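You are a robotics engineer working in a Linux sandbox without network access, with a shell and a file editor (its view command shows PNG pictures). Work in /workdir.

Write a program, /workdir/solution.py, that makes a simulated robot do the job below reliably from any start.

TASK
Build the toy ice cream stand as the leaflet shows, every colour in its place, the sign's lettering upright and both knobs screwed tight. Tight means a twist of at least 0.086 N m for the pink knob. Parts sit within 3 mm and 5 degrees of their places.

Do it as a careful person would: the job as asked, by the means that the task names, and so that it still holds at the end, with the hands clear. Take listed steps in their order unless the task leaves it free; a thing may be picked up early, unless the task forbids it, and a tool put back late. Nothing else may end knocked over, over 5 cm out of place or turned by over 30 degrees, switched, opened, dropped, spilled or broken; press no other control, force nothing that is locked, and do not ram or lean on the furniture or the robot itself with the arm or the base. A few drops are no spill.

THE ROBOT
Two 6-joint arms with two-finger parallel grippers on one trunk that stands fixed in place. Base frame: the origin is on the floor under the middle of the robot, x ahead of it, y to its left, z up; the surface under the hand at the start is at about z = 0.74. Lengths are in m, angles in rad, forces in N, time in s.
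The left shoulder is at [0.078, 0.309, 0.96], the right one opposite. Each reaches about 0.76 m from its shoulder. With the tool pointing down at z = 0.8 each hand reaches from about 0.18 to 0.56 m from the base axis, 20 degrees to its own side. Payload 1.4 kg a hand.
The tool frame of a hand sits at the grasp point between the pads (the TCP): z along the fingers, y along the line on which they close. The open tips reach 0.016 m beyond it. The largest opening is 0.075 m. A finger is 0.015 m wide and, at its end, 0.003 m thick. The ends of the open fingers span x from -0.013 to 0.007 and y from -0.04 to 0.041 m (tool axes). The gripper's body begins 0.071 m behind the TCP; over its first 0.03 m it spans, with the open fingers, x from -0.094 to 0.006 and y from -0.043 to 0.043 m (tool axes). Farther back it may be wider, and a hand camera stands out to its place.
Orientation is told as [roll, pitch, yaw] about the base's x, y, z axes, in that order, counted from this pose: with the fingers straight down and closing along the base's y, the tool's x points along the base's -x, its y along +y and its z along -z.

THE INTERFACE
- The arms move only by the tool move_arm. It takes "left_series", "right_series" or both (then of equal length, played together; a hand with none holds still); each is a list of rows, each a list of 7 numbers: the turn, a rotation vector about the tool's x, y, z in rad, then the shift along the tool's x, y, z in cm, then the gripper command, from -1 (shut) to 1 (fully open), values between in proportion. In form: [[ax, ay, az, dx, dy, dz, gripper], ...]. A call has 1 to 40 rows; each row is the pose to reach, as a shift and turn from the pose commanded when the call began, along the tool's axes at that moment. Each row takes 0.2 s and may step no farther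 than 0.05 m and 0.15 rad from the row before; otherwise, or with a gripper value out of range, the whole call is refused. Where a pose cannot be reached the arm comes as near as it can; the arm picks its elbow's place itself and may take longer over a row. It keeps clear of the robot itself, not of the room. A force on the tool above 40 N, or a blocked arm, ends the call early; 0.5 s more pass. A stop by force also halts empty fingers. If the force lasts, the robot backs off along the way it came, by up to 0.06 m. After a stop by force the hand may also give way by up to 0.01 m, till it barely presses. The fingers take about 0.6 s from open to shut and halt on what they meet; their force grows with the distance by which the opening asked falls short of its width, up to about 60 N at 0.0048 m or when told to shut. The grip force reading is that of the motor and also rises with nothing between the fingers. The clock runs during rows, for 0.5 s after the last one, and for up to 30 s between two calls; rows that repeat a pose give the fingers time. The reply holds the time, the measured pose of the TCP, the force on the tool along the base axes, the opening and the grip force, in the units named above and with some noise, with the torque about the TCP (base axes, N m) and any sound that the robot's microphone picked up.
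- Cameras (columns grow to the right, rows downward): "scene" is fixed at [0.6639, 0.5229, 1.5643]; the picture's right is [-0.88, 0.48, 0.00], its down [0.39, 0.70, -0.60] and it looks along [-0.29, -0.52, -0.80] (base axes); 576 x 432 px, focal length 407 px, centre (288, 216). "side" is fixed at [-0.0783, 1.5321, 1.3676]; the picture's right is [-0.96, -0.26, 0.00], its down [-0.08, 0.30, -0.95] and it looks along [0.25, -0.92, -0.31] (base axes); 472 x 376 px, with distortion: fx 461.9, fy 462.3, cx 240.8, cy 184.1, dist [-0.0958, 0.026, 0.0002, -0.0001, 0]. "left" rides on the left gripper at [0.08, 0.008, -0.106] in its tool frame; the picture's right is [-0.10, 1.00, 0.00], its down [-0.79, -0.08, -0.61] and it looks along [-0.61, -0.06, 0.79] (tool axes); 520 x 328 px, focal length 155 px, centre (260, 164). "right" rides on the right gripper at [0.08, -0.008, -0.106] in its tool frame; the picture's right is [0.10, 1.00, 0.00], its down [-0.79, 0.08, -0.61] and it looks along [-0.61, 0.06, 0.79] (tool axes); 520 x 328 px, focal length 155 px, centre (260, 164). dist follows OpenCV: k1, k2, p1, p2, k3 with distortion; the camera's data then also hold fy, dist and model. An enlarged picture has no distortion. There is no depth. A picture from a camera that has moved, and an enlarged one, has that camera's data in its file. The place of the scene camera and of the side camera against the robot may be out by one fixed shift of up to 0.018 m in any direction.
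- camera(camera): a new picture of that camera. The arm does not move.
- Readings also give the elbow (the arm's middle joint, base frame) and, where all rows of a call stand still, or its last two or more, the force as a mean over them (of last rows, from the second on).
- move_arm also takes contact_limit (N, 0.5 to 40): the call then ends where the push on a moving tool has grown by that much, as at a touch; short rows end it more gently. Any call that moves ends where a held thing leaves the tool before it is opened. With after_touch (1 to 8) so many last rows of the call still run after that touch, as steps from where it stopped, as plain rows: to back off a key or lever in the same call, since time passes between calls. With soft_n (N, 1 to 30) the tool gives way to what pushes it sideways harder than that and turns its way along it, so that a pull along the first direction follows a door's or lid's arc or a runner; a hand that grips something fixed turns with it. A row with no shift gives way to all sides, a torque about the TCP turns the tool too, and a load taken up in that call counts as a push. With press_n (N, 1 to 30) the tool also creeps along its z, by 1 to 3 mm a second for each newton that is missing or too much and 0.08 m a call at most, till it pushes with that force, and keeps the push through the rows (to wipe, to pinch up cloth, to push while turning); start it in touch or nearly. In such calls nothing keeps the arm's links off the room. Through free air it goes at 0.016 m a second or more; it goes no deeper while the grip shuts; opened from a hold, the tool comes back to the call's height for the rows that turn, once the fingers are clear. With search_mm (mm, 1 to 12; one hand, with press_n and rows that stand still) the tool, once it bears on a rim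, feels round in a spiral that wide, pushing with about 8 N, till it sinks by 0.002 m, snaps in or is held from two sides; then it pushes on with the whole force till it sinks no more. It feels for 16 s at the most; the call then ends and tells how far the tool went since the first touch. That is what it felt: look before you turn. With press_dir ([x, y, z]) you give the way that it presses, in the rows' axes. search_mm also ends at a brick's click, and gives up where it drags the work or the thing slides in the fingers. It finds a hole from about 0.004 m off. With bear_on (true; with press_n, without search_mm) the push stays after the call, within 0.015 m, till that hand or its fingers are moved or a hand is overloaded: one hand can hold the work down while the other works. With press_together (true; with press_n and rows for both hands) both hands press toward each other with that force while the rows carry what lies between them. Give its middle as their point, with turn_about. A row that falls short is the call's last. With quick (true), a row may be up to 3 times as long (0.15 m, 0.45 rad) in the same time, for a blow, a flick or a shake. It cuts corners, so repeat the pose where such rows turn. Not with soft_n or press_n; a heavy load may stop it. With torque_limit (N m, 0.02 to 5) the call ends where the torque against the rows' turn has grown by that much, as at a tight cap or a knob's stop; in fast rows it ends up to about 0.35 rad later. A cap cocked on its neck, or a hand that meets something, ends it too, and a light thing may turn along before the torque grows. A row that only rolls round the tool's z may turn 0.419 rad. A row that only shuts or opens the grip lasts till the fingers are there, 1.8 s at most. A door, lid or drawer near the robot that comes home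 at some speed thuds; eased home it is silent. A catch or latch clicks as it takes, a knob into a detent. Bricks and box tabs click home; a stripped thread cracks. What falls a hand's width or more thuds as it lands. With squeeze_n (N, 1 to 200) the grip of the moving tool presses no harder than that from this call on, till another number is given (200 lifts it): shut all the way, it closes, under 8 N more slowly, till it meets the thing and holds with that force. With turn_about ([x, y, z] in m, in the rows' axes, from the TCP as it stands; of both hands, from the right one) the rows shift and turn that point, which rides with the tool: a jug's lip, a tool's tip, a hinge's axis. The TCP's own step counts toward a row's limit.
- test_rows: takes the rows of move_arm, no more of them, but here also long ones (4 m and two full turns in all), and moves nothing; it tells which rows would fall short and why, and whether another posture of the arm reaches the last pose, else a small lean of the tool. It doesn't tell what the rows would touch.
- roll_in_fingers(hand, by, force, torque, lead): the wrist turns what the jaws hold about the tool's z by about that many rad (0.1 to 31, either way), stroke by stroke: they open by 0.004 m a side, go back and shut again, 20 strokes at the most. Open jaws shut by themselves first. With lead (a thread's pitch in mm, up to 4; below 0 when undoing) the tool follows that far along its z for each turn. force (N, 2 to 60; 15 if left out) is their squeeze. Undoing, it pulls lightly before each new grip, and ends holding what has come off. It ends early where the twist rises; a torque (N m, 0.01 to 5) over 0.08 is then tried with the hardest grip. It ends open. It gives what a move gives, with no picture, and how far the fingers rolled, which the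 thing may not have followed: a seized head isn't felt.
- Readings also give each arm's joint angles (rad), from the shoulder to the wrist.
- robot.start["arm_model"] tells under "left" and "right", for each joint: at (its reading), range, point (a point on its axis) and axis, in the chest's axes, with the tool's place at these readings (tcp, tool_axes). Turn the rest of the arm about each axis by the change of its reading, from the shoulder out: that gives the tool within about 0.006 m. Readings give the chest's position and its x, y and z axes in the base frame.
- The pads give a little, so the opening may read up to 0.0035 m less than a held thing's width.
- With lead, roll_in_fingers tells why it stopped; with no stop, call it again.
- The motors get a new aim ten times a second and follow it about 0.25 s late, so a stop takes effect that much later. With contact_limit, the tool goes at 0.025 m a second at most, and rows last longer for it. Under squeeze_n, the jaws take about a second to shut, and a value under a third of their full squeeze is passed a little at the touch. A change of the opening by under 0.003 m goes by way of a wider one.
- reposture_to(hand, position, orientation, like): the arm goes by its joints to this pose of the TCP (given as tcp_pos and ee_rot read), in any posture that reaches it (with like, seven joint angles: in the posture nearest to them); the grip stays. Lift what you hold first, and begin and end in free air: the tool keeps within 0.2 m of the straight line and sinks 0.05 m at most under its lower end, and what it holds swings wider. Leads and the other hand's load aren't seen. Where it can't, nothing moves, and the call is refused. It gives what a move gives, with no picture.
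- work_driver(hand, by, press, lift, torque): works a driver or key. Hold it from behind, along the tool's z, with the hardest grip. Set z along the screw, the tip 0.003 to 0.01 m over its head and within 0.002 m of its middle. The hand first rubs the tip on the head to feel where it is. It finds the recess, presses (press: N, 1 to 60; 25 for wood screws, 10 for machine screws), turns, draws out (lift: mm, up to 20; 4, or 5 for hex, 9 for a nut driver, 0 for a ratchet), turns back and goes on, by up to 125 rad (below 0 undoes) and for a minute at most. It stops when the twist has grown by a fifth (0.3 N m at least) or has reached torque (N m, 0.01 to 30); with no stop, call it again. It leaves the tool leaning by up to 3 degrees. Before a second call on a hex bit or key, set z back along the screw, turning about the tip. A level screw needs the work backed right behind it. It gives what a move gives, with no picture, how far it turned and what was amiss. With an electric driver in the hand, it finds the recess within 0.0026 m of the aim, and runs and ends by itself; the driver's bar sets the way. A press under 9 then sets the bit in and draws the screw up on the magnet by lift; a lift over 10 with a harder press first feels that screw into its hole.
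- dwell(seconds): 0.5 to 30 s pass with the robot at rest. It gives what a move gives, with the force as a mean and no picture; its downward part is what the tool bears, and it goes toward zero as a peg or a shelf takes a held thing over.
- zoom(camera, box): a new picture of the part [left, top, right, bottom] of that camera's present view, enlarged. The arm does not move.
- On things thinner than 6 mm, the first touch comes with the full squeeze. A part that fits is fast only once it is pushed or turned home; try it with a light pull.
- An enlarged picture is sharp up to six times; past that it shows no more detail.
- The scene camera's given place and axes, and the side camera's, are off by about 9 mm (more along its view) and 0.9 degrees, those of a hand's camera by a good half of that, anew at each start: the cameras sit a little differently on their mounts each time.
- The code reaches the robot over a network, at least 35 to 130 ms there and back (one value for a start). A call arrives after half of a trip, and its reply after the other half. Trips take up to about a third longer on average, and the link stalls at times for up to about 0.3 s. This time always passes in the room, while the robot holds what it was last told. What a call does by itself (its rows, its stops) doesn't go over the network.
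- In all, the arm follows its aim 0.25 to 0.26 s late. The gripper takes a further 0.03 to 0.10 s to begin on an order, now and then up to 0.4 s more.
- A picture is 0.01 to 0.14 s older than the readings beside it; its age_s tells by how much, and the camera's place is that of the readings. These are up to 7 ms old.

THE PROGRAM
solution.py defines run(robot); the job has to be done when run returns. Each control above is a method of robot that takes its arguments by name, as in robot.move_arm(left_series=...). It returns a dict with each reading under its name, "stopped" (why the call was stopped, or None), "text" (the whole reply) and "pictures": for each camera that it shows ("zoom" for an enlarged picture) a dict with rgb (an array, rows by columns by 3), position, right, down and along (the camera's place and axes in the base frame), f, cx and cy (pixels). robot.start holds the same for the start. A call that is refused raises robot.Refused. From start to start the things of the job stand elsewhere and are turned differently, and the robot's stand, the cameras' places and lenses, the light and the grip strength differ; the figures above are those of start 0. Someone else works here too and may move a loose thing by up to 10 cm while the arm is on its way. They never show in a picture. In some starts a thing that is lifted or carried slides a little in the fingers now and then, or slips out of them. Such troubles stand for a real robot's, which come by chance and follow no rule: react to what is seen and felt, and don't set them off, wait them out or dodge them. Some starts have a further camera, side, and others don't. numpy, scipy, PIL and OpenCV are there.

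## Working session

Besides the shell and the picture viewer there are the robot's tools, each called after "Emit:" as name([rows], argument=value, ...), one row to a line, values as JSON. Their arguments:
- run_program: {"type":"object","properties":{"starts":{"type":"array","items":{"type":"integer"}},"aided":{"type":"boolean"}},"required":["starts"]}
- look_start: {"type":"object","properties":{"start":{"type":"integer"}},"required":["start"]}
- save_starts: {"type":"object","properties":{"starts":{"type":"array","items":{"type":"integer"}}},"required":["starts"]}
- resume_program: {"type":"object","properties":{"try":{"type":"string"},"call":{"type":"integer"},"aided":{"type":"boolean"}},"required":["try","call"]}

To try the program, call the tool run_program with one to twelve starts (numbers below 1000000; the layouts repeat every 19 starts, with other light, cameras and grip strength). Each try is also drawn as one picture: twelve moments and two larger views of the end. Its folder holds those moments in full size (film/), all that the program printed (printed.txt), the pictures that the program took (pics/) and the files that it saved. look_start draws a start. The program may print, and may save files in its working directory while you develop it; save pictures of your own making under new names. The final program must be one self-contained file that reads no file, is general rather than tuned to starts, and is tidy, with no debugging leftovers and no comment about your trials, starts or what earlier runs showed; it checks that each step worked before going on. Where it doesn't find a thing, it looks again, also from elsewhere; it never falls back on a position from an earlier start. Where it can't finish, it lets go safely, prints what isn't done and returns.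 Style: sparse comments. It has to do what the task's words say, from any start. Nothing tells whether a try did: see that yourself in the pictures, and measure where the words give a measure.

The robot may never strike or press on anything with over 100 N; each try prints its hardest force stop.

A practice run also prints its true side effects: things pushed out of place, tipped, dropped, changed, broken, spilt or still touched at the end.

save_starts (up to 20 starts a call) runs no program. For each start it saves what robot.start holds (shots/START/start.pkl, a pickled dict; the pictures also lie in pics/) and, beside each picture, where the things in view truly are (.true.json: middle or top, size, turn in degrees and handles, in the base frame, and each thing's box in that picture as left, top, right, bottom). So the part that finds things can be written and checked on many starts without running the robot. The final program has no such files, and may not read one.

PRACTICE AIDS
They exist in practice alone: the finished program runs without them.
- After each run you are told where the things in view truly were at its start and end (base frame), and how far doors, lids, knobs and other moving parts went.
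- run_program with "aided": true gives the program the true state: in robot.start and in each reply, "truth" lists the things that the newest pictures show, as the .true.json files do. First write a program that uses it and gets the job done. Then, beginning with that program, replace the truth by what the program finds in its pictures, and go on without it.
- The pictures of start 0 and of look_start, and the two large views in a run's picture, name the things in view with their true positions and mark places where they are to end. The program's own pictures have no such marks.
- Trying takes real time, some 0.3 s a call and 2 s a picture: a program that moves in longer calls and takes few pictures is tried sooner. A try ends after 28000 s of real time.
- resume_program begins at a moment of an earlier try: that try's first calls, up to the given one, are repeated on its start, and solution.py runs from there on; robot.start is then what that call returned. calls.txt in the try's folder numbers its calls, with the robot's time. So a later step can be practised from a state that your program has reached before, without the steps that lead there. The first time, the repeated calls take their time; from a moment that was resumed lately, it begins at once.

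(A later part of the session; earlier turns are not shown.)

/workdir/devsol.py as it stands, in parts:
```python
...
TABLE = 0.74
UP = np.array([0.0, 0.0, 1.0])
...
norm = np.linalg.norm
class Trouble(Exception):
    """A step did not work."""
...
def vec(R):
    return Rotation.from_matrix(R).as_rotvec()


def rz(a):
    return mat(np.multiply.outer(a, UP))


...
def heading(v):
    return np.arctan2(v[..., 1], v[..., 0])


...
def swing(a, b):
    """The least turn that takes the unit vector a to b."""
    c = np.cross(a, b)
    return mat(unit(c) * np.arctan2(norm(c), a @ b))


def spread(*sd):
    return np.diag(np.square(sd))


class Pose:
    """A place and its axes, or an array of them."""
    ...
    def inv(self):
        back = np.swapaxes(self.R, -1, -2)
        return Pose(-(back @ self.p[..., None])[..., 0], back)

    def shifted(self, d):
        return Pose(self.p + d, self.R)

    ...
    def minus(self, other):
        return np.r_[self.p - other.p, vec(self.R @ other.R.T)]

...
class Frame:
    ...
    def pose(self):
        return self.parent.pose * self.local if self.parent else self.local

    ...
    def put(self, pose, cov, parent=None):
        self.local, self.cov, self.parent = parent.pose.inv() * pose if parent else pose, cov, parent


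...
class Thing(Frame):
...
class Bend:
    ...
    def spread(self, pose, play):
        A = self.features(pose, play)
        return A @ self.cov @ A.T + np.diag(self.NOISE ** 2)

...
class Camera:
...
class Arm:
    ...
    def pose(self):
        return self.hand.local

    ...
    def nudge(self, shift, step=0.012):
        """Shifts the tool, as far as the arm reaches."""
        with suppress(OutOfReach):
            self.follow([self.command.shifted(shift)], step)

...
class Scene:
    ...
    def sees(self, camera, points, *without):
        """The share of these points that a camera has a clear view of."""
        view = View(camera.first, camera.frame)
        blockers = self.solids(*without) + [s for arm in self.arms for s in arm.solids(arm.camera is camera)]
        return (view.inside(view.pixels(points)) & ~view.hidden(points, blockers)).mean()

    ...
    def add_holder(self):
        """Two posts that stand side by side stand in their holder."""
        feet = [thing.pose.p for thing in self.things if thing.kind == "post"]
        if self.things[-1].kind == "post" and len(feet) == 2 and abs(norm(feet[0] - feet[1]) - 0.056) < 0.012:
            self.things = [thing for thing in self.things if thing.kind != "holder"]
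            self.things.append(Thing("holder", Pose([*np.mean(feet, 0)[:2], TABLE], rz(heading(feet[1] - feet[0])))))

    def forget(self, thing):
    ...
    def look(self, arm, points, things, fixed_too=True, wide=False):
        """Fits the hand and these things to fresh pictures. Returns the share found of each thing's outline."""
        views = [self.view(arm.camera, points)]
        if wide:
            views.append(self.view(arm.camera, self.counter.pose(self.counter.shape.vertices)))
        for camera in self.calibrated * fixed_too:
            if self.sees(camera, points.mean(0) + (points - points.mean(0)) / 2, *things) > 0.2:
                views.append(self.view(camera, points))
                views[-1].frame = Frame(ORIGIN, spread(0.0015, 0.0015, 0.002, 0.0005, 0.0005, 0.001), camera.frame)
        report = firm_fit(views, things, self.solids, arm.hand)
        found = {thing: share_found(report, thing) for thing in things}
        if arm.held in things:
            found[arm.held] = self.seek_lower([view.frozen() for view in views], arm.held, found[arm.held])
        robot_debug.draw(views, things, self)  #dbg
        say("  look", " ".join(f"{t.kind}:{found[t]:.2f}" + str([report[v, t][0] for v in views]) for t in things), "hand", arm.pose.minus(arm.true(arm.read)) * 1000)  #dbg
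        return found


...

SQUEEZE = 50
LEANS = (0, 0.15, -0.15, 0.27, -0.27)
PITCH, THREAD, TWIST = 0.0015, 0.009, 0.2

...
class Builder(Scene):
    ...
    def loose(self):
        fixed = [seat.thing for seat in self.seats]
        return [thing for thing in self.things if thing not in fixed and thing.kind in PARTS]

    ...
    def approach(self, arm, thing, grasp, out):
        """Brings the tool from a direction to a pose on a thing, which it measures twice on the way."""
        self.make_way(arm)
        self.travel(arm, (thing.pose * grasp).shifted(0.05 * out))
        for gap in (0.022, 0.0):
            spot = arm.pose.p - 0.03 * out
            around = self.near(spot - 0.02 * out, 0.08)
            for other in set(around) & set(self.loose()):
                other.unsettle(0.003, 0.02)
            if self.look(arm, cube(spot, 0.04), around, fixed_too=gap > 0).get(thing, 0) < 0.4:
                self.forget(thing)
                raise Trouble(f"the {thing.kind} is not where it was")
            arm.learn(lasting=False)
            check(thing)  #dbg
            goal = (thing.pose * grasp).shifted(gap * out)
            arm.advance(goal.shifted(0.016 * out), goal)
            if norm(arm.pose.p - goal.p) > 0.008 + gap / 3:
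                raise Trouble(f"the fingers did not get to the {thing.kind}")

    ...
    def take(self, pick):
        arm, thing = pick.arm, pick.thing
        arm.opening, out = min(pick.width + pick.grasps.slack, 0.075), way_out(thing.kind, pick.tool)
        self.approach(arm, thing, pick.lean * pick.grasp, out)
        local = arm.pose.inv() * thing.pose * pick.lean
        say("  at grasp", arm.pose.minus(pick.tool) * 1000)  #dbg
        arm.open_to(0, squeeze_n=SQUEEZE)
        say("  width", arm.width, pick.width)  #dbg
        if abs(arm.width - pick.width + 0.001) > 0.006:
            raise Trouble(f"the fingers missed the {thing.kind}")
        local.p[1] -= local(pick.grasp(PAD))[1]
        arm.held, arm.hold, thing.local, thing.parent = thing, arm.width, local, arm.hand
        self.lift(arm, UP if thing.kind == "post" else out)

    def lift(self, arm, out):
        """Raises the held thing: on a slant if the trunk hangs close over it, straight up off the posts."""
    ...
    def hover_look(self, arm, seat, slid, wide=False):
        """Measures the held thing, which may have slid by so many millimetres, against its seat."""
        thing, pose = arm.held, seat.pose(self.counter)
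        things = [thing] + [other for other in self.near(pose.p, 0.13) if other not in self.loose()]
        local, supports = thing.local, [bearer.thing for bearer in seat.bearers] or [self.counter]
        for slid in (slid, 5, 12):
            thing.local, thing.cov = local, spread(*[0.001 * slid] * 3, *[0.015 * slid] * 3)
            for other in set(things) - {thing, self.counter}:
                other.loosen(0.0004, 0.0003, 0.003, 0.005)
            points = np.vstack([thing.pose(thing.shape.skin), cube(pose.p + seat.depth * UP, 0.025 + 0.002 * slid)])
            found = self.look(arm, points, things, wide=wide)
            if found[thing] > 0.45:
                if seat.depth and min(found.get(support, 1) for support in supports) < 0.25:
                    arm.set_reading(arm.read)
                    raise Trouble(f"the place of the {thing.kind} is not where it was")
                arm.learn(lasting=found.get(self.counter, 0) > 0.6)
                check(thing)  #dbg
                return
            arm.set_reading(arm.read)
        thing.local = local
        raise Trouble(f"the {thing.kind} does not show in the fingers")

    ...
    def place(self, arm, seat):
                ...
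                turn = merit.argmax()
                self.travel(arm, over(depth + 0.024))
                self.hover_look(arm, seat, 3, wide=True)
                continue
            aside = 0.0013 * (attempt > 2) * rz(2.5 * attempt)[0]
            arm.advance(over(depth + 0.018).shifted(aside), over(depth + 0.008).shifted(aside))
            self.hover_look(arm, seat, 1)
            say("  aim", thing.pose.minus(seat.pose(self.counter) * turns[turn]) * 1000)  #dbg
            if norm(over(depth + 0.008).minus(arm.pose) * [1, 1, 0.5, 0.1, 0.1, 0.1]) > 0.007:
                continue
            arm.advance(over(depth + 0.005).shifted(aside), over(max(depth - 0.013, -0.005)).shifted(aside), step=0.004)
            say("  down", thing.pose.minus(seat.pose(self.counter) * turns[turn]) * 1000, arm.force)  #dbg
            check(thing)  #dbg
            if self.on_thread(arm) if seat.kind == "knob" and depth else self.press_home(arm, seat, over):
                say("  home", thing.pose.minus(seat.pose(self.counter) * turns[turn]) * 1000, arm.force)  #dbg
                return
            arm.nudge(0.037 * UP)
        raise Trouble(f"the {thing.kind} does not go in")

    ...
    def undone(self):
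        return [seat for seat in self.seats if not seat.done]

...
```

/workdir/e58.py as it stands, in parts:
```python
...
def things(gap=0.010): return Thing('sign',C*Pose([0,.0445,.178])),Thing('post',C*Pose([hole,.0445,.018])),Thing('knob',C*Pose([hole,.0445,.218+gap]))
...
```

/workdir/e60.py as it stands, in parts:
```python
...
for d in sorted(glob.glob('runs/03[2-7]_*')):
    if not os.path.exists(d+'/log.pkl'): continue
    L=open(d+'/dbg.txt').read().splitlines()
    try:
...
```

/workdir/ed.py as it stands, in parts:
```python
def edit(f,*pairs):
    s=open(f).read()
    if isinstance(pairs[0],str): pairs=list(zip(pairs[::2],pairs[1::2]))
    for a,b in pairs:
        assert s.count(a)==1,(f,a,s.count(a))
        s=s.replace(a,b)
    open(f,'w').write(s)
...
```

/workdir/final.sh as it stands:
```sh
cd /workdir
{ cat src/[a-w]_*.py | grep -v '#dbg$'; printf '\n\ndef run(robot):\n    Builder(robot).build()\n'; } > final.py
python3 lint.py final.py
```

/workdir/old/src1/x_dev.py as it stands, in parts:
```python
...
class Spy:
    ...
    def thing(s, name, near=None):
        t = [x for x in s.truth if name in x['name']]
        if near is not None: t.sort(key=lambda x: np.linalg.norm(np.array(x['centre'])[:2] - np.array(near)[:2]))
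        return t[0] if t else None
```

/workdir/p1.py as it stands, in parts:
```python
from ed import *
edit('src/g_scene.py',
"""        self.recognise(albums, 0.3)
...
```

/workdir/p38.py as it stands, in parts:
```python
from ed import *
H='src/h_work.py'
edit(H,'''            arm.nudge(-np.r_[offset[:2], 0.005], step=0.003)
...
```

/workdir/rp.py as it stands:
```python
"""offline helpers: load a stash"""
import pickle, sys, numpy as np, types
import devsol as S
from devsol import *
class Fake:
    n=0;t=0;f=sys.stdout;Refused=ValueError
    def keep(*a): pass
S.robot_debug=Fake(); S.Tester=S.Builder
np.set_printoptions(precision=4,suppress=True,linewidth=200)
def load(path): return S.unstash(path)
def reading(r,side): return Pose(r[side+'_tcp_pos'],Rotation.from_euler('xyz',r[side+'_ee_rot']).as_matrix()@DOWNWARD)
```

```bash
cd /workdir; cat > p39.py <<'E'
from ed import *
g,h='src/g_scene.py','src/h_work.py'
edit(g,'''        """Two posts that stand side by side stand in their holder."""
        feet = [thing.pose.p for thing in self.things if thing.kind == "post"]
        if self.things[-1].kind == "post" and len(feet) == 2 and abs(norm(feet[0] - feet[1]) - 0.056) < 0.012:
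            self.things = [thing for thing in self.things if thing.kind != "holder"]
            self.things.append(Thing("holder", Pose([*np.mean(feet, 0)[:2], TABLE], rz(heading(feet[1] - feet[0])))))
''','''        """Two posts that stand side by side stand in their holder, and square to it."""
        posts = [thing for thing in self.things if thing.kind == "post" and not thing.fallen]
        feet = [post.pose.p for post in posts]
        if self.things[-1] in posts and len(feet) == 2 and abs(norm(feet[0] - feet[1]) - 0.056) < 0.012:
            square = rz(heading(feet[1] - feet[0]))
            self.things = [thing for thing in self.things if thing.kind != "holder"]
            self.things.append(Thing("holder", Pose([*np.mean(feet, 0)[:2], TABLE], square)))
            for post in posts:
                post.put(Pose(post.pose.p, swing(UP, post.pose.R[:, 2]) @ square), None)
''')
edit(g,'''            if self.sees(camera, points.mean(0) + (points - points.mean(0)) / 2, *things) > 0.2:
''','''            if max(self.sees(camera, part, *things) for part in (points, (points + points.mean(0)) / 2)) > 0.2:
''')
edit(h,'''spread(*[0.001 * slid] * 3, *[0.015 * slid] * 3)
''','''spread(*[0.001 * slid] * 3, 0.015 * slid, 0.015 * slid, PAD_YAW)
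''')
edit(h,'''SQUEEZE = 50
''','''SQUEEZE = 50
PAD_YAW = 0.006  # flat sides cannot turn between flat pads
''')
edit(h,'''            goal = (thing.pose * grasp).shifted(gap * out)
''','''            goal = (thing.pose * grasp).shifted(gap * out)
            if norm(goal.minus(arm.pose)[3:]) > 0.25 and not thing.fallen:
                raise Trouble(f"the {thing.kind} is turned otherwise than it seemed")
''')
edit(h,'''        self.lift(arm, UP if thing.kind == "post" else out)
''','''        if thing.kind == "post":
            out = UP if thing.fallen else thing.pose.R[:, 2]
        self.lift(arm, out)
''')
edit(h,'''0.1, 0.1, 0.1]) > 0.007:
                continue
''','''0.1, 0.1, 0.1]) > 0.007:
                arm.nudge(0.016 * UP)
                continue
''')
E
PYTHONPATH=. python3 p39.py; grep -n "def put" -A6 src/a_geo.py; bash build.sh src/[a-w]_*.py src/x_dev.py exp.py; cp solution.py devsol.py; cp final_036.py solution.py
cat > e61.py <<'E'
from rp import *
import cv2,glob
import devsol as S
np.set_printoptions(precision=1,suppress=True)
Fake.draw=lambda *a:None
kind=sys.argv[1]
def one(d):
    L=open(d+'/dbg.txt').read().splitlines()
    i=next(k for k,l in enumerate(L) if 'choose '+kind in l and 'RELAY' not in l); side=L[i].split()[4]
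    st=[l.split()[3] for l in L[:i] if 'STASH' in l][-1]
    a=next(int(l[1:].split()[0]) for l in L[i:] if ' width' in l); z=next(int(l[1:].split()[0]) for l in L[i:] if ' home' in l)
    log,views=pickle.load(open(d+'/log.pkl','rb')); V=[v for v in views if a<v['n']<z]
    out=[]
    for yaw in (0.045,0.006):
        S.PAD_YAW=yaw
        b=load(f'{d}/{st}.pkl'); arm=b.arms[side=='right']; other=b.arms[side!='right']
        seat=b.undone()[0]; Q=list(V); v=Q[0]
        other.hand.local=Pose(*v['arms'][other.side][:2]); arm.width=v['arms'][side][2]
        H=Pose(*v['arms'][side][:2]); k,p,R=min((t for t in v['things'] if t[0]==kind),key=lambda t:norm(t[1][:2]-H.p[:2]))
        th=[t for t in b.loose() if t.kind==kind][0]; th.local=first=H.inv()*Pose(p,R); th.parent=arm.hand; arm.held=th
        def take(cam,points,most=6):
            v=Q.pop(0); assert v['cam']==cam.name
            return dict(rgb=cv2.imdecode(v['rgb'],1),position=v['p'],right=v['R'][:,0],down=v['R'][:,1],along=v['R'][:,2],f=v['f'],cx=v['c'][0]+.5,cy=v['c'][1]+.5)
        S.Camera.take=take; b.sees=lambda cam,*a: float(bool(Q) and Q[0]['cam']==cam.name)
        S.say=lambda *a: out.append('      '+a[1][:30]) if a[0]=='  look' else None
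        n=0
        while Q and n<4:
            wide=len(Q)>1 and Q[1]['cam']==side and Q[1]['n']==Q[0]['n']+1
            try: b.hover_look(arm,seat,3 if wide else 1,wide)
            except Exception as e: out.append(repr(e)); break
            e=first.inv()*th.local; out[-1]+=f' {yaw} {np.r_[e.p,vec(e.R)]*1000}'; n+=1
    return d+'\n'+'\n'.join(out)
from multiprocessing import Pool
for r in Pool(4).imap(one,['runs/'+r for r in sys.argv[2:]]): print(r)
E
time python3 e61.py sign 037_start2099 037_start2092 037_start2093 037_start2114 037_start2106; time python3 e61.py post 037_start2096 037_start2092 037_start2114
```

```text
143:    def put(self, pose, cov, parent=None):
144-        self.local, self.cov, self.parent = parent.pose.inv() * pose if parent else pose, cov, parent
runs/037_start2099
      sign:0.90[np.int64(114), np.in 0.045 [ -0.8   9.5  -0.9   6.2  -7.7 -74.5]
      sign:0.84[np.int64(110), np.in 0.045 [  -0.5   13.9   -1.1    8.3   -9.7 -107.9]
      sign:0.78[np.int64(113), np.in 0.045 [  -0.4   14.7   -1.1    9.5   -9.9 -114.3]
      sign:0.89[np.int64(111), np.in 0.006 [-1.2  0.7 -0.4  5.1 -3.4 -7. ]
      sign:0.93[np.int64(107), np.in 0.006 [-1.2  0.2 -0.7  6.7 -6.2 -3.1]
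      sign:0.94[np.int64(111), np.in 0.006 [-1.1  0.1 -0.8  7.1 -6.6 -2.4]
runs/037_start2092
      sign:0.94[np.int64(100), np.in 0.045 [  1.7   0.   -0.9 -10.   -3.9   5.1]
      sign:0.92[np.int64(101), np.in 0.045 [ 1.7  0.1 -0.9 -9.1 -4.   4.3]
      sign:0.93[np.int64(101), np.in 0.006 [ 1.7  0.1 -0.9 -9.8 -3.9  4.8]
      sign:0.92[np.int64(101), np.in 0.006 [ 1.7  0.1 -0.9 -9.  -4.   4.3]
runs/037_start2093
      sign:0.92[np.int64(116), np.in 0.045 [-1.8  0.1  1.  -2.2 -4.3  3.1]
      sign:0.91[np.int64(117), np.in 0.045 [-1.8  0.1  1.2 -3.6 -3.3  2.9]
      sign:0.92[np.int64(116), np.in 0.006 [-1.8  0.1  1.  -2.2 -4.2  2.9]
      sign:0.91[np.int64(117), np.in 0.006 [-1.8  0.1  1.2 -3.3 -3.3  2.9]
runs/037_start2114
      sign:0.98[np.int64(118), np.in 0.045 [ 0.2  0.5 -1.3  8.5 -7.1 -1.2]
      sign:0.95[np.int64(107), np.in 0.045 [ 0.2  0.6 -1.3  9.2 -6.9 -2.4]
      sign:0.98[np.int64(118), np.in 0.006 [ 0.2  0.5 -1.3  8.3 -7.1 -1.2]
      sign:0.95[np.int64(107), np.in 0.006 [ 0.2  0.6 -1.3  9.3 -7.  -2.3]
runs/037_start2106
      sign:0.93[np.int64(110), np.in 0.045 [-0.1  0.3  1.   6.1  5.  -1.3]
      sign:0.94[np.int64(127), np.in 0.045 [-0.   0.   0.9  7.7  4.8 -3.4]
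      sign:0.92[np.int64(110), np.in 0.006 [-0.1  0.3  1.   6.1  5.2 -1.1]
      sign:0.94[np.int64(127), np.in 0.006 [-0.   0.1  1.   7.6  4.8 -3.1]
runs/037_start2096
      post:0.87[np.int64(92), np.int 0.045 [  0.9   1.1  -0.7 -11.1  -2.2 119.4]
      post:0.95[np.int64(90), np.int 0.045 [  0.1  -0.6   0.9 -11.6  -0.2  28.6]
      post:0.87[np.int64(93), np.int 0.045 [  1.    1.3  -0.2 -10.2  -2.1 135.1]
      post:0.96[np.int64(88), np.int 0.045 [ 0.3 -0.4  1.2 -9.2 -1.1 40.4]
      post:0.94[np.int64(88), np.int 0.006 [ -0.   -0.8   0.6 -14.   -0.1   1.1]
      post:0.96[np.int64(89), np.int 0.006 [ -0.1  -0.7   0.8 -12.2   0.4   1.3]
      post:0.94[np.int64(88), np.int 0.006 [  0.   -0.7   0.8 -12.7  -0.4   2.2]
      post:0.96[np.int64(88), np.int 0.006 [ -0.   -0.6   0.9 -10.2  -0.2   1.9]
runs/037_start2092
      post:0.96[np.int64(101), np.in 0.045 [ -1.1  -0.6  -0.6   3.4   8.4 -30.7]
      post:0.96[np.int64(102), np.in 0.045 [ -1.   -0.8  -0.6   3.1   7.8 -38.9]
      post:0.96[np.int64(101), np.in 0.006 [-1.1 -0.6 -0.5  4.5  8.5 -6.7]
      post:0.97[np.int64(102), np.in 0.006 [ -1.   -0.8  -0.6   3.1   7.5 -11.3]
runs/037_start2114
      post:0.97[np.int64(108), np.in 0.045 [-5.  -1.3 -3.8 -9.3 24.  -2.2]
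      post:0.95[np.int64(106), np.in 0.045 [-4.8 -1.  -4.3 -8.3 25.  10.4]
      post:0.96[np.int64(108), np.in 0.006 [-5.  -1.2 -3.8 -9.2 24.1 -0.4]
      post:0.95[np.int64(107), np.in 0.006 [-4.8 -1.2 -4.1 -8.9 25.   0.7]
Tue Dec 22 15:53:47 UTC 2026
real	0m27.309s
user	0m52.451s
sys	0m0.355s

real	0m12.749s
user	0m24.538s
sys	0m0.203s
```

```bash
cd /workdir; bash final.sh; cp final.py solution.py; cp final.py final_038.py; rm -rf src_038; cp -r src src_038; diff final_037.py final_038.py; grep -c "" solution.py; grep -n "dbg\|say(\|robot_debug\|open(" solution.py
```

```text
undefined set()
unused global _
unused attr set()
2125 lines
1418,1420c1418,1422
<         """Two posts that stand side by side stand in their holder."""
<         feet = [thing.pose.p for thing in self.things if thing.kind == "post"]
<         if self.things[-1].kind == "post" and len(feet) == 2 and abs(norm(feet[0] - feet[1]) - 0.056) < 0.012:
---
>         """Two posts that stand side by side stand in their holder, and square to it."""
>         posts = [thing for thing in self.things if thing.kind == "post" and not thing.fallen]
>         feet = [post.pose.p for post in posts]
>         if self.things[-1] in posts and len(feet) == 2 and abs(norm(feet[0] - feet[1]) - 0.056) < 0.012:
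>             square = rz(heading(feet[1] - feet[0]))
1422c1424,1426
<             self.things.append(Thing("holder", Pose([*np.mean(feet, 0)[:2], TABLE], rz(heading(feet[1] - feet[0])))))
---
>             self.things.append(Thing("holder", Pose([*np.mean(feet, 0)[:2], TABLE], square)))
>             for post in posts:
>                 post.put(Pose(post.pose.p, swing(UP, post.pose.R[:, 2]) @ square), None)
1473c1477
<             if self.sees(camera, points.mean(0) + (points - points.mean(0)) / 2, *things) > 0.2:
---
>             if max(self.sees(camera, part, *things) for part in (points, (points + points.mean(0)) / 2)) > 0.2:
1485a1490
> PAD_YAW = 0.006  # flat sides cannot turn between flat pads
1742a1748,1749
>             if norm(goal.minus(arm.pose)[3:]) > 0.25 and not thing.fallen:
>                 raise Trouble(f"the {thing.kind} is turned otherwise than it seemed")
1795c1802,1804
<         self.lift(arm, UP if thing.kind == "post" else out)
---
>         if thing.kind == "post":
>             out = UP if thing.fallen else thing.pose.R[:, 2]
>         self.lift(arm, out)
1814c1823
<             thing.local, thing.cov = local, spread(*[0.001 * slid] * 3, *[0.015 * slid] * 3)
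---
>             thing.local, thing.cov = local, spread(*[0.001 * slid] * 3, 0.015 * slid, 0.015 * slid, PAD_YAW)
1868a1878
>                 arm.nudge(0.016 * UP)
2124
```

```bash
cd /workdir; cat > p40.py <<'E'
from ed import *
edit('src/g_scene.py','''            if max(self.sees(camera, part, *things) for part in (points, (points + points.mean(0)) / 2)) > 0.2:
''','''            if self.sees(camera, (points + points.mean(0)) / 2, *things) > 0.2:
''')
E
PYTHONPATH=. python3 p40.py; bash build.sh src/[a-w]_*.py src/x_dev.py exp.py; cp solution.py devsol.py; bash final.sh; cp final.py solution.py; cp final.py final_038.py; rm -rf src_038; cp -r src src_038; python3 - <<'E'
from rp import *
b=load('runs/037_start2100/m01.pkl')
P=[t for t in b.things if t.kind=='post']; print([(p.pose.yaw,p.pose.lean,p.cov is None,p.parent) for p in P])
b.things.remove(P[1]); b.things.append(P[1]); b.add_holder(); print([(p.pose.p,p.pose.yaw,p.pose.lean) for p in P],[t.kind for t in b.things])
E
cmp solution.py final.py
```

```text
undefined set()
unused global _
unused attr set()
2125 lines
[(np.float64(0.7108112002009928), np.float64(0.005497300588800118), False, None), (np.float64(1.0246535264199463), np.float64(0.020389589560526625), False, None)]
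[(array([ 0.5636, -0.1708,  0.7444]), np.float64(1.9181784522609024), np.float64(0.0054973005887799225)), (array([ 0.5448, -0.119 ,  0.7445]), np.float64(1.9182161267426934), np.float64(0.02038958956053207))] ['trunk', 'counter', 'leaflet', 'sign', 'post', 'blue', 'purple', 'green', 'pink', 'yellow', 'brown', 'cherry', 'toffee', 'knob', 'knob', 'cone', 'cone', 'cone', 'swirl', 'post', 'holder']
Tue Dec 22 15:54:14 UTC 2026
```

Emit:
run_program(starts=[2115,2116,2117,2118,2119,2120,2121,2122,2123,2124])

```text
start 2115: the program ran to its end; ended at 1128 s after 753 calls; force stops 0; side effects: none; picture: runs/038_start2115/film.png
truly, at the start (base frame, m): toy ice cream counter middle [0.389, -0.009, 0.758], turned 91.0 degrees; toy cone middle [0.504, -0.025, 0.773], turned -2.0 degrees; pink toy scoop middle [0.304, -0.21, 0.762], turned 70.0 degrees; brown toy scoop middle [0.614, -0.282, 0.762], turned 154.0 degrees; toy cream swirl middle [0.617, -0.037, 0.757], turned -41.0 degrees; toy cone middle [0.277, -0.365, 0.773], turned 71.0 degrees; yellow toy scoop middle [0.568, 0.162, 0.762], turned -66.0 degrees; green toy scoop middle [0.259, 0.184, 0.762], turned -69.0 degrees; toy cherry middle [0.236, -0.134, 0.754], turned 124.0 degrees; toy cone middle [0.389, 0.24, 0.773], turned -166.0 degrees; blue toy scoop middle [0.544, -0.366, 0.762], turned 176.0 degrees; purple toy scoop middle [0.313, 0.34, 0.762], turned -5.0 degrees; toy toffee stick middle [0.536, -0.175, 0.759], turned -29.0 degrees; green post middle [0.403, -0.227, 0.851], turned -70.0 degrees; green post middle [0.422, -0.28, 0.851], turned -70.0 degrees; ice cream sign middle [0.285, -0.03, 0.76], turned -90.0 degrees
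truly, at the end (base frame, m): toy ice cream counter middle [0.389, -0.009, 0.758], turned 91.0 degrees; toy cone middle [0.416, 0.061, 0.791], turned -1.0 degrees; pink toy scoop middle [0.419, -0.079, 0.836], turned 41.0 degrees; brown toy scoop middle [0.419, -0.078, 0.87], turned -175.0 degrees; toy cream swirl middle [0.419, -0.078, 0.899], turned -32.0 degrees; toy cone middle [0.417, -0.008, 0.791], turned 162.0 degrees; yellow toy scoop middle [0.417, -0.008, 0.836], turned -94.0 degrees; green toy scoop middle [0.417, -0.008, 0.87], turned -83.0 degrees; toy cherry middle [0.417, -0.008, 0.895], turned 81.0 degrees; toy cone middle [0.419, -0.079, 0.791], turned 165.0 degrees; blue toy scoop middle [0.416, 0.061, 0.836], turned -127.0 degrees; purple toy scoop middle [0.416, 0.062, 0.87], turned -50.0 degrees; toy toffee stick middle [0.416, 0.062, 0.901], turned 22.0 degrees; green post middle [0.346, -0.128, 0.864], turned -88.0 degrees; green post middle [0.341, 0.108, 0.864], turned -1.0 degrees; ice cream sign middle [0.343, -0.01, 0.938], turned -89.0 degrees
Trouble: the cone is not where it was
Trouble: the post does not sit right
The stand is built and both knobs are tight.

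start 2116: the program ran to its end; ended at 1021 s after 802 calls; force stops 0; side effects: none; picture: runs/038_start2116/film.png
truly, at the start (base frame, m): toy ice cream counter middle [0.411, -0.085, 0.758], turned -95.0 degrees; toy cone middle [0.284, 0.148, 0.773], turned -29.0 degrees; pink toy scoop middle [0.354, -0.462, 0.762], turned 80.0 degrees; brown toy scoop middle [0.439, -0.461, 0.762], turned -94.0 degrees; toy cream swirl middle [0.572, 0.09, 0.757], turned 120.0 degrees; toy cone middle [0.624, -0.094, 0.773], turned 30.0 degrees; yellow toy scoop middle [0.475, 0.147, 0.762], turned 15.0 degrees; green toy scoop middle [0.385, 0.15, 0.762], turned -56.0 degrees; toy cherry middle [0.265, -0.296, 0.754], turned -7.0 degrees; toy cone middle [0.256, 0.281, 0.773], turned 35.0 degrees; blue toy scoop middle [0.45, -0.298, 0.762], turned -16.0 degrees; purple toy scoop middle [0.353, 0.265, 0.762], turned 145.0 degrees; toy toffee stick middle [0.351, -0.323, 0.759], turned 168.0 degrees; green post middle [0.583, -0.231, 0.851], turned -63.0 degrees; green post middle [0.609, -0.281, 0.851], turned -63.0 degrees; ice cream sign middle [0.255, -0.101, 0.76], turned -92.0 degrees
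truly, at the end (base frame, m): toy ice cream counter middle [0.411, -0.085, 0.758], turned -95.0 degrees; toy cone middle [0.389, -0.013, 0.791], turned -52.0 degrees; pink toy scoop middle [0.389, -0.012, 0.836], turned 151.0 degrees; brown toy scoop middle [0.39, -0.012, 0.87], turned -33.0 degrees; toy cream swirl middle [0.39, -0.012, 0.899], turned 100.0 degrees; toy cone middle [0.377, -0.152, 0.791], turned 35.0 degrees; yellow toy scoop middle [0.383, -0.083, 0.836], turned -18.0 degrees; green toy scoop middle [0.384, -0.083, 0.87], turned -82.0 degrees; toy cherry middle [0.384, -0.082, 0.895], turned -35.0 degrees; toy cone middle [0.383, -0.083, 0.791], turned 60.0 degrees; blue toy scoop middle [0.377, -0.152, 0.836], turned 24.0 degrees; purple toy scoop middle [0.377, -0.152, 0.87], turned 87.0 degrees; toy toffee stick middle [0.377, -0.152, 0.901], turned -160.0 degrees; green post middle [0.466, 0.029, 0.864], turned -97.0 degrees; green post middle [0.445, -0.206, 0.864], turned -97.0 degrees; ice cream sign middle [0.456, -0.089, 0.938], turned -95.0 degrees
Trouble: stopped in row 3 (left hand): the held thing left the tool; the commanded pose is now the measured one
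The stand is built and both knobs are tight.

start 2117: the program ran to its end; ended at 1050 s after 793 calls; force stops 0; side effects: none; picture: runs/038_start2117/film.png
truly, at the start (base frame, m): toy ice cream counter middle [0.439, -0.044, 0.758], turned -88.0 degrees; toy cone middle [0.571, 0.092, 0.773], turned -32.0 degrees; pink toy scoop middle [0.362, -0.458, 0.762], turned 70.0 degrees; brown toy scoop middle [0.237, -0.187, 0.762], turned -83.0 degrees; toy cream swirl middle [0.424, 0.144, 0.757], turned -14.0 degrees; toy cone middle [0.386, -0.308, 0.773], turned 50.0 degrees; yellow toy scoop middle [0.579, -0.023, 0.762], turned -95.0 degrees; green toy scoop middle [0.248, 0.203, 0.762], turned -83.0 degrees; toy cherry middle [0.315, -0.269, 0.754], turned -102.0 degrees; toy cone middle [0.484, 0.227, 0.773], turned 44.0 degrees; blue toy scoop middle [0.601, -0.104, 0.762], turned -99.0 degrees; purple toy scoop middle [0.318, 0.324, 0.762], turned 90.0 degrees; toy toffee stick middle [0.58, -0.395, 0.759], turned -51.0 degrees; green post middle [0.562, -0.273, 0.851], turned -110.0 degrees; green post middle [0.543, -0.326, 0.851], turned -110.0 degrees; ice cream sign middle [0.327, -0.033, 0.76], turned -90.0 degrees
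truly, at the end (base frame, m): toy ice cream counter middle [0.439, -0.044, 0.758], turned -88.0 degrees; toy cone middle [0.414, -0.115, 0.791], turned -64.0 degrees; pink toy scoop middle [0.409, 0.025, 0.836], turned 139.0 degrees; brown toy scoop middle [0.409, 0.025, 0.87], turned -120.0 degrees; toy cream swirl middle [0.409, 0.025, 0.899], turned -28.0 degrees; toy cone middle [0.409, 0.025, 0.791], turned 92.0 degrees; yellow toy scoop middle [0.412, -0.044, 0.836], turned -94.0 degrees; green toy scoop middle [0.412, -0.044, 0.87], turned -43.0 degrees; toy cherry middle [0.412, -0.044, 0.895], turned -94.0 degrees; toy cone middle [0.411, -0.045, 0.791], turned 13.0 degrees; blue toy scoop middle [0.414, -0.115, 0.836], turned -96.0 degrees; purple toy scoop middle [0.414, -0.115, 0.87], turned -13.0 degrees; toy toffee stick middle [0.414, -0.115, 0.901], turned -40.0 degrees; green post middle [0.488, -0.16, 0.864], turned -90.0 degrees; green post middle [0.48, 0.076, 0.864], turned -90.0 degrees; ice cream sign middle [0.485, -0.042, 0.938], turned -88.0 degrees
The stand is built and both knobs are tight.

start 2118: the program ran to its end; ended at 1046 s after 822 calls; force stops 0; side effects: none; picture: runs/038_start2118/film.png
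truly, at the start (base frame, m): toy ice cream counter middle [0.417, -0.047, 0.758], turned -87.0 degrees; toy cone middle [0.442, 0.218, 0.773], turned 102.0 degrees; pink toy scoop middle [0.322, -0.384, 0.762], turned 38.0 degrees; brown toy scoop middle [0.279, -0.221, 0.762], turned -12.0 degrees; toy cream swirl middle [0.519, 0.28, 0.757], turned -152.0 degrees; toy cone middle [0.595, 0.081, 0.773], turned -11.0 degrees; yellow toy scoop middle [0.598, 0.147, 0.762], turned 176.0 degrees; green toy scoop middle [0.263, 0.179, 0.762], turned -49.0 degrees; toy cherry middle [0.319, -0.305, 0.754], turned 169.0 degrees; toy cone middle [0.359, 0.221, 0.773], turned -100.0 degrees; blue toy scoop middle [0.462, -0.403, 0.762], turned 128.0 degrees; purple toy scoop middle [0.317, 0.325, 0.762], turned -21.0 degrees; toy toffee stick middle [0.242, -0.045, 0.759], turned 35.0 degrees; green post middle [0.567, -0.199, 0.851], turned -110.0 degrees; green post middle [0.548, -0.252, 0.851], turned -110.0 degrees; ice cream sign middle [0.285, -0.03, 0.76], turned -90.0 degrees
truly, at the end (base frame, m): toy ice cream counter middle [0.417, -0.047, 0.758], turned -87.0 degrees; toy cone middle [0.39, -0.048, 0.791], turned 67.0 degrees; pink toy scoop middle [0.386, 0.021, 0.836], turned 108.0 degrees; brown toy scoop middle [0.385, 0.021, 0.87], turned -16.0 degrees; toy cream swirl middle [0.386, 0.021, 0.899], turned 173.0 degrees; toy cone middle [0.393, -0.118, 0.791], turned -37.0 degrees; yellow toy scoop middle [0.39, -0.048, 0.836], turned 144.0 degrees; green toy scoop middle [0.389, -0.048, 0.87], turned -78.0 degrees; toy cherry middle [0.389, -0.048, 0.895], turned -157.0 degrees; toy cone middle [0.386, 0.021, 0.791], turned -124.0 degrees; blue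 toy scoop middle [0.393, -0.118, 0.836], turned 168.0 degrees; purple toy scoop middle [0.393, -0.119, 0.87], turned -102.0 degrees; toy toffee stick middle [0.393, -0.119, 0.901], turned -23.0 degrees; green post middle [0.468, -0.162, 0.864], turned -89.0 degrees; green post middle [0.456, 0.074, 0.864], turned -178.0 degrees; ice cream sign middle [0.462, -0.044, 0.938], turned -87.0 degrees
Trouble: stopped in row 3 (left hand): the held thing left the tool; the commanded pose is now the measured one
The stand is built and both knobs are tight.

start 2119: the program ran to its end; ended at 1084 s after 795 calls; force stops 0; side effects: none; picture: runs/038_start2119/film.png
truly, at the start (base frame, m): toy ice cream counter middle [0.469, 0.055, 0.758], turned 6.0 degrees; toy cone middle [0.344, 0.183, 0.773], turned 40.0 degrees; pink toy scoop middle [0.454, -0.197, 0.762], turned -163.0 degrees; brown toy scoop middle [0.277, -0.233, 0.762], turned 122.0 degrees; toy cream swirl middle [0.456, 0.298, 0.757], turned -177.0 degrees; toy cone middle [0.264, -0.312, 0.773], turned 155.0 degrees; yellow toy scoop middle [0.523, 0.198, 0.762], turned 29.0 degrees; green toy scoop middle [0.309, 0.26, 0.762], turned -75.0 degrees; toy cherry middle [0.287, -0.149, 0.754], turned 100.0 degrees; toy cone middle [0.392, 0.47, 0.773], turned -3.0 degrees; blue toy scoop middle [0.596, -0.27, 0.762], turned -108.0 degrees; purple toy scoop middle [0.44, 0.209, 0.762], turned -165.0 degrees; toy toffee stick middle [0.372, -0.127, 0.759], turned -162.0 degrees; green post middle [0.549, -0.118, 0.851], turned -73.0 degrees; green post middle [0.565, -0.171, 0.851], turned -73.0 degrees; ice cream sign middle [0.25, 0.054, 0.76], turned -90.0 degrees
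truly, at the end (base frame, m): toy ice cream counter middle [0.469, 0.055, 0.758], turned 6.0 degrees; toy cone middle [0.402, 0.021, 0.791], turned 25.0 degrees; pink toy scoop middle [0.403, 0.021, 0.836], turned -135.0 degrees; brown toy scoop middle [0.403, 0.021, 0.87], turned 106.0 degrees; toy cream swirl middle [0.403, 0.021, 0.899], turned 144.0 degrees; toy cone middle [0.541, 0.034, 0.791], turned -97.0 degrees; yellow toy scoop middle [0.471, 0.028, 0.836], turned 7.0 degrees; green toy scoop middle [0.471, 0.028, 0.87], turned -61.0 degrees; toy cherry middle [0.472, 0.027, 0.895], turned 128.0 degrees; toy cone middle [0.471, 0.027, 0.791], turned -64.0 degrees; blue toy scoop middle [0.541, 0.035, 0.836], turned -72.0 degrees; purple toy scoop middle [0.541, 0.035, 0.87], turned -175.0 degrees; toy toffee stick middle [0.541, 0.035, 0.901], turned -140.0 degrees; green post middle [0.582, 0.112, 0.864], turned -85.0 degrees; green post middle [0.347, 0.088, 0.864], turned 5.0 degrees; ice cream sign middle [0.464, 0.101, 0.938], turned 6.0 degrees
The stand is built and both knobs are tight.

start 2120: the program ran to its end; ended at 1133 s after 791 calls; force stops 0; side effects: none; picture: runs/038_start2120/film.png
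truly, at the start (base frame, m): toy ice cream counter middle [0.489, -0.017, 0.758], turned 56.0 degrees; toy cone middle [0.412, 0.278, 0.773], turned -88.0 degrees; pink toy scoop middle [0.329, -0.387, 0.762], turned 159.0 degrees; brown toy scoop middle [0.247, -0.328, 0.762], turned 144.0 degrees; toy cream swirl middle [0.344, 0.196, 0.757], turned 51.0 degrees; toy cone middle [0.348, -0.25, 0.773], turned -130.0 degrees; yellow toy scoop middle [0.308, 0.311, 0.762], turned 36.0 degrees; green toy scoop middle [0.269, 0.113, 0.762], turned -124.0 degrees; toy cherry middle [0.432, -0.233, 0.754], turned 57.0 degrees; toy cone middle [0.55, 0.194, 0.773], turned -68.0 degrees; blue toy scoop middle [0.605, -0.299, 0.762], turned 158.0 degrees; purple toy scoop middle [0.499, 0.287, 0.762], turned -103.0 degrees; toy toffee stick middle [0.526, -0.408, 0.759], turned -30.0 degrees; green post middle [0.509, -0.267, 0.851], turned -93.0 degrees; green post middle [0.507, -0.323, 0.851], turned -93.0 degrees; ice cream sign middle [0.254, -0.1, 0.76], turned -100.0 degrees
truly, at the end (base frame, m): toy ice cream counter middle [0.489, -0.017, 0.758], turned 56.0 degrees; toy cone middle [0.552, 0.025, 0.791], turned -116.0 degrees; pink toy scoop middle [0.474, -0.09, 0.836], turned -160.0 degrees; brown toy scoop middle [0.474, -0.09, 0.87], turned -108.0 degrees; toy cream swirl middle [0.474, -0.09, 0.899], turned 17.0 degrees; toy cone middle [0.474, -0.091, 0.791], turned -112.0 degrees; yellow toy scoop middle [0.513, -0.033, 0.836], turned -44.0 degrees; green toy scoop middle [0.513, -0.033, 0.87], turned -157.0 degrees; toy cherry middle [0.513, -0.032, 0.895], turned 76.0 degrees; toy cone middle [0.513, -0.033, 0.791], turned -86.0 degrees; blue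 toy scoop middle [0.552, 0.024, 0.836], turned 133.0 degrees; purple toy scoop middle [0.553, 0.024, 0.87], turned -136.0 degrees; toy toffee stick middle [0.553, 0.025, 0.901], turned 15.0 degrees; green post middle [0.518, 0.105, 0.864], turned -34.0 degrees; green post middle [0.387, -0.09, 0.864], turned -34.0 degrees; ice cream sign middle [0.452, 0.008, 0.938], turned -124.0 degrees
The stand is built and both knobs are tight.

start 2121: the program ran to its end; ended at 1436 s after 1111 calls; force stops 0; side effects: none; picture: runs/038_start2121/film.png
truly, at the start (base frame, m): toy ice cream counter middle [0.458, -0.115, 0.758], turned -89.0 degrees; toy cone middle [0.504, 0.342, 0.773], turned 61.0 degrees; pink toy scoop middle [0.514, -0.426, 0.762], turned -28.0 degrees; brown toy scoop middle [0.414, -0.359, 0.762], turned 5.0 degrees; toy cream swirl middle [0.472, 0.277, 0.757], turned -94.0 degrees; toy cone middle [0.693, -0.159, 0.773], turned -56.0 degrees; yellow toy scoop middle [0.664, 0.247, 0.762], turned 24.0 degrees; green toy scoop middle [0.311, 0.109, 0.762], turned 61.0 degrees; toy cherry middle [0.297, -0.194, 0.754], turned 145.0 degrees; toy cone middle [0.492, 0.103, 0.773], turned -16.0 degrees; blue toy scoop middle [0.689, -0.332, 0.762], turned 98.0 degrees; purple toy scoop middle [0.427, 0.19, 0.762], turned 24.0 degrees; toy toffee stick middle [0.472, -0.304, 0.759], turned 27.0 degrees; green post middle [0.585, -0.292, 0.851], turned -90.0 degrees; green post middle [0.585, -0.348, 0.851], turned -90.0 degrees; ice cream sign middle [0.357, -0.108, 0.76], turned -89.0 degrees
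truly, at the end (base frame, m): toy ice cream counter middle [0.458, -0.115, 0.758], turned -89.0 degrees; toy cone middle [0.429, -0.045, 0.791], turned 13.0 degrees; pink toy scoop middle [0.428, -0.045, 0.836], turned 24.0 degrees; brown toy scoop middle [0.428, -0.045, 0.87], turned 45.0 degrees; toy cream swirl middle [0.429, -0.044, 0.899], turned -139.0 degrees; toy cone middle [0.432, -0.185, 0.791], turned -48.0 degrees; yellow toy scoop middle [0.431, -0.116, 0.836], turned -28.0 degrees; green toy scoop middle [0.431, -0.116, 0.87], turned 25.0 degrees; toy cherry middle [0.431, -0.116, 0.895], turned 123.0 degrees; toy cone middle [0.43, -0.115, 0.791], turned -44.0 degrees; blue toy scoop middle [0.432, -0.185, 0.836], turned 164.0 degrees; purple toy scoop middle [0.432, -0.184, 0.87], turned -13.0 degrees; toy toffee stick middle [0.433, -0.184, 0.901], turned 43.0 degrees; green post middle [0.501, 0.004, 0.864], turned -91.0 degrees; green post middle [0.505, -0.232, 0.864], turned -91.0 degrees; ice cream sign middle [0.503, -0.114, 0.938], turned -89.0 degrees
Trouble: no free way for the right arm
Trouble: the fingers did not get to the sign
The stand is built and both knobs are tight.

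start 2122: the program ran to its end; ended at 1189 s after 853 calls; force stops 0; side effects: none; picture: runs/038_start2122/film.png
truly, at the start (base frame, m): toy ice cream counter middle [0.444, 0.005, 0.758], turned 10.0 degrees; toy cone middle [0.271, 0.403, 0.773], turned -2.0 degrees; pink toy scoop middle [0.231, -0.228, 0.762], turned -102.0 degrees; brown toy scoop middle [0.345, -0.361, 0.762], turned 107.0 degrees; toy cream swirl middle [0.515, 0.164, 0.757], turned 146.0 degrees; toy cone middle [0.35, -0.286, 0.773], turned 35.0 degrees; yellow toy scoop middle [0.303, 0.175, 0.762], turned -60.0 degrees; green toy scoop middle [0.239, 0.327, 0.762], turned -148.0 degrees; toy cherry middle [0.41, -0.285, 0.754], turned 90.0 degrees; toy cone middle [0.439, 0.149, 0.773], turned 173.0 degrees; blue toy scoop middle [0.509, -0.372, 0.762], turned 133.0 degrees; purple toy scoop middle [0.514, 0.334, 0.762], turned -16.0 degrees; toy toffee stick middle [0.328, -0.206, 0.759], turned -153.0 degrees; green post middle [0.458, -0.143, 0.851], turned -121.0 degrees; green post middle [0.429, -0.191, 0.851], turned -121.0 degrees; ice cream sign middle [0.198, 0.052, 0.76], turned -93.0 degrees
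truly, at the end (base frame, m): toy ice cream counter middle [0.444, 0.005, 0.758], turned 10.0 degrees; toy cone middle [0.517, -0.011, 0.791], turned -90.0 degrees; pink toy scoop middle [0.379, -0.035, 0.836], turned -34.0 degrees; brown toy scoop middle [0.379, -0.035, 0.87], turned 161.0 degrees; toy cream swirl middle [0.38, -0.035, 0.899], turned 111.0 degrees; toy cone middle [0.379, -0.035, 0.791], turned 74.0 degrees; yellow toy scoop middle [0.449, -0.022, 0.836], turned -88.0 degrees; green toy scoop middle [0.449, -0.022, 0.87], turned 86.0 degrees; toy cherry middle [0.449, -0.022, 0.895], turned 120.0 degrees; toy cone middle [0.448, -0.023, 0.791], turned 153.0 degrees; blue toy scoop middle [0.518, -0.011, 0.836], turned 174.0 degrees; purple toy scoop middle [0.518, -0.011, 0.87], turned -55.0 degrees; toy toffee stick middle [0.518, -0.012, 0.901], turned -142.0 degrees; green post middle [0.552, 0.069, 0.864], turned -82.0 degrees; green post middle [0.32, 0.029, 0.864], turned -171.0 degrees; ice cream sign middle [0.436, 0.049, 0.938], turned 10.0 degrees
Trouble: the purple is not where it was
Trouble: the post does not sit right
The stand is built and both knobs are tight.

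start 2123: the program ran to its end; ended at 1086 s after 828 calls; force stops 0; side effects: none; picture: runs/038_start2123/film.png
truly, at the start (base frame, m): toy ice cream counter middle [0.466, -0.033, 0.758], turned -104.0 degrees; toy cone middle [0.61, 0.1, 0.773], turned -94.0 degrees; pink toy scoop middle [0.34, -0.387, 0.762], turned -155.0 degrees; brown toy scoop middle [0.428, -0.314, 0.762], turned -102.0 degrees; toy cream swirl middle [0.495, 0.254, 0.757], turned -172.0 degrees; toy cone middle [0.339, -0.25, 0.773], turned 156.0 degrees; yellow toy scoop middle [0.663, 0.231, 0.762], turned -109.0 degrees; green toy scoop middle [0.418, 0.366, 0.762], turned 80.0 degrees; toy cherry middle [0.606, -0.164, 0.754], turned -106.0 degrees; toy cone middle [0.391, 0.232, 0.773], turned -99.0 degrees; blue toy scoop middle [0.623, -0.413, 0.762], turned 48.0 degrees; purple toy scoop middle [0.286, 0.115, 0.762], turned -95.0 degrees; toy toffee stick middle [0.453, -0.235, 0.759], turned 108.0 degrees; green post middle [0.534, -0.246, 0.851], turned -105.0 degrees; green post middle [0.519, -0.3, 0.851], turned -105.0 degrees; ice cream sign middle [0.335, -0.03, 0.76], turned -90.0 degrees
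truly, at the end (base frame, m): toy ice cream counter middle [0.466, -0.033, 0.758], turned -104.0 degrees; toy cone middle [0.422, -0.094, 0.791], turned -107.0 degrees; pink toy scoop middle [0.455, 0.042, 0.836], turned -100.0 degrees; brown toy scoop middle [0.455, 0.042, 0.87], turned -64.0 degrees; toy cream swirl middle [0.456, 0.042, 0.899], turned 166.0 degrees; toy cone middle [0.439, -0.026, 0.791], turned -173.0 degrees; yellow toy scoop middle [0.439, -0.026, 0.836], turned -114.0 degrees; green toy scoop middle [0.439, -0.025, 0.87], turned 5.0 degrees; toy cherry middle [0.439, -0.025, 0.895], turned -90.0 degrees; toy cone middle [0.455, 0.042, 0.791], turned -126.0 degrees; blue toy scoop middle [0.423, -0.094, 0.836], turned 87.0 degrees; purple toy scoop middle [0.423, -0.094, 0.87], turned 168.0 degrees; toy toffee stick middle [0.423, -0.094, 0.901], turned 153.0 degrees; green post middle [0.481, -0.159, 0.864], turned -105.0 degrees; green post middle [0.537, 0.071, 0.864], turned -14.0 degrees; ice cream sign middle [0.509, -0.044, 0.938], turned -104.0 degrees
Trouble: the cone is not where it was
The stand is built and both knobs are tight.

start 2124: the program ran to its end; ended at 997 s after 786 calls; force stops 0; side effects: none; picture: runs/038_start2124/film.png
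truly, at the start (base frame, m): toy ice cream counter middle [0.405, -0.105, 0.758], turned -98.0 degrees; toy cone middle [0.544, 0.295, 0.773], turned 9.0 degrees; pink toy scoop middle [0.294, -0.477, 0.762], turned -11.0 degrees; brown toy scoop middle [0.466, -0.476, 0.762], turned -61.0 degrees; toy cream swirl middle [0.473, 0.239, 0.757], turned 136.0 degrees; toy cone middle [0.609, -0.205, 0.773], turned -35.0 degrees; yellow toy scoop middle [0.32, 0.25, 0.762], turned -146.0 degrees; green toy scoop middle [0.29, 0.165, 0.762], turned 26.0 degrees; toy cherry middle [0.539, -0.189, 0.754], turned 91.0 degrees; toy cone middle [0.65, 0.088, 0.773], turned 55.0 degrees; blue toy scoop middle [0.365, -0.342, 0.762], turned -2.0 degrees; purple toy scoop middle [0.403, 0.224, 0.762], turned 158.0 degrees; toy toffee stick middle [0.587, -0.049, 0.759], turned 84.0 degrees; green post middle [0.551, -0.311, 0.851], turned -86.0 degrees; green post middle [0.554, -0.367, 0.851], turned -86.0 degrees; ice cream sign middle [0.256, -0.092, 0.76], turned -90.0 degrees
truly, at the end (base frame, m): toy ice cream counter middle [0.405, -0.105, 0.758], turned -98.0 degrees; toy cone middle [0.387, -0.032, 0.791], turned -35.0 degrees; pink toy scoop middle [0.387, -0.032, 0.836], turned 80.0 degrees; brown toy scoop middle [0.388, -0.031, 0.87], turned -1.0 degrees; toy cream swirl middle [0.387, -0.032, 0.899], turned 98.0 degrees; toy cone middle [0.377, -0.101, 0.791], turned -12.0 degrees; yellow toy scoop middle [0.377, -0.101, 0.836], turned 176.0 degrees; green toy scoop middle [0.378, -0.101, 0.87], turned -11.0 degrees; toy cherry middle [0.378, -0.101, 0.895], turned 107.0 degrees; toy cone middle [0.367, -0.17, 0.791], turned 12.0 degrees; blue toy scoop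 middle [0.367, -0.17, 0.836], turned 36.0 degrees; purple toy scoop middle [0.367, -0.17, 0.87], turned 105.0 degrees; toy toffee stick middle [0.367, -0.169, 0.901], turned 81.0 degrees; green post middle [0.466, 0.006, 0.864], turned -9.0 degrees; green post middle [0.432, -0.228, 0.864], turned -100.0 degrees; ice cream sign middle [0.449, -0.111, 0.938], turned -98.0 degrees
The stand is built and both knobs are tight.
```

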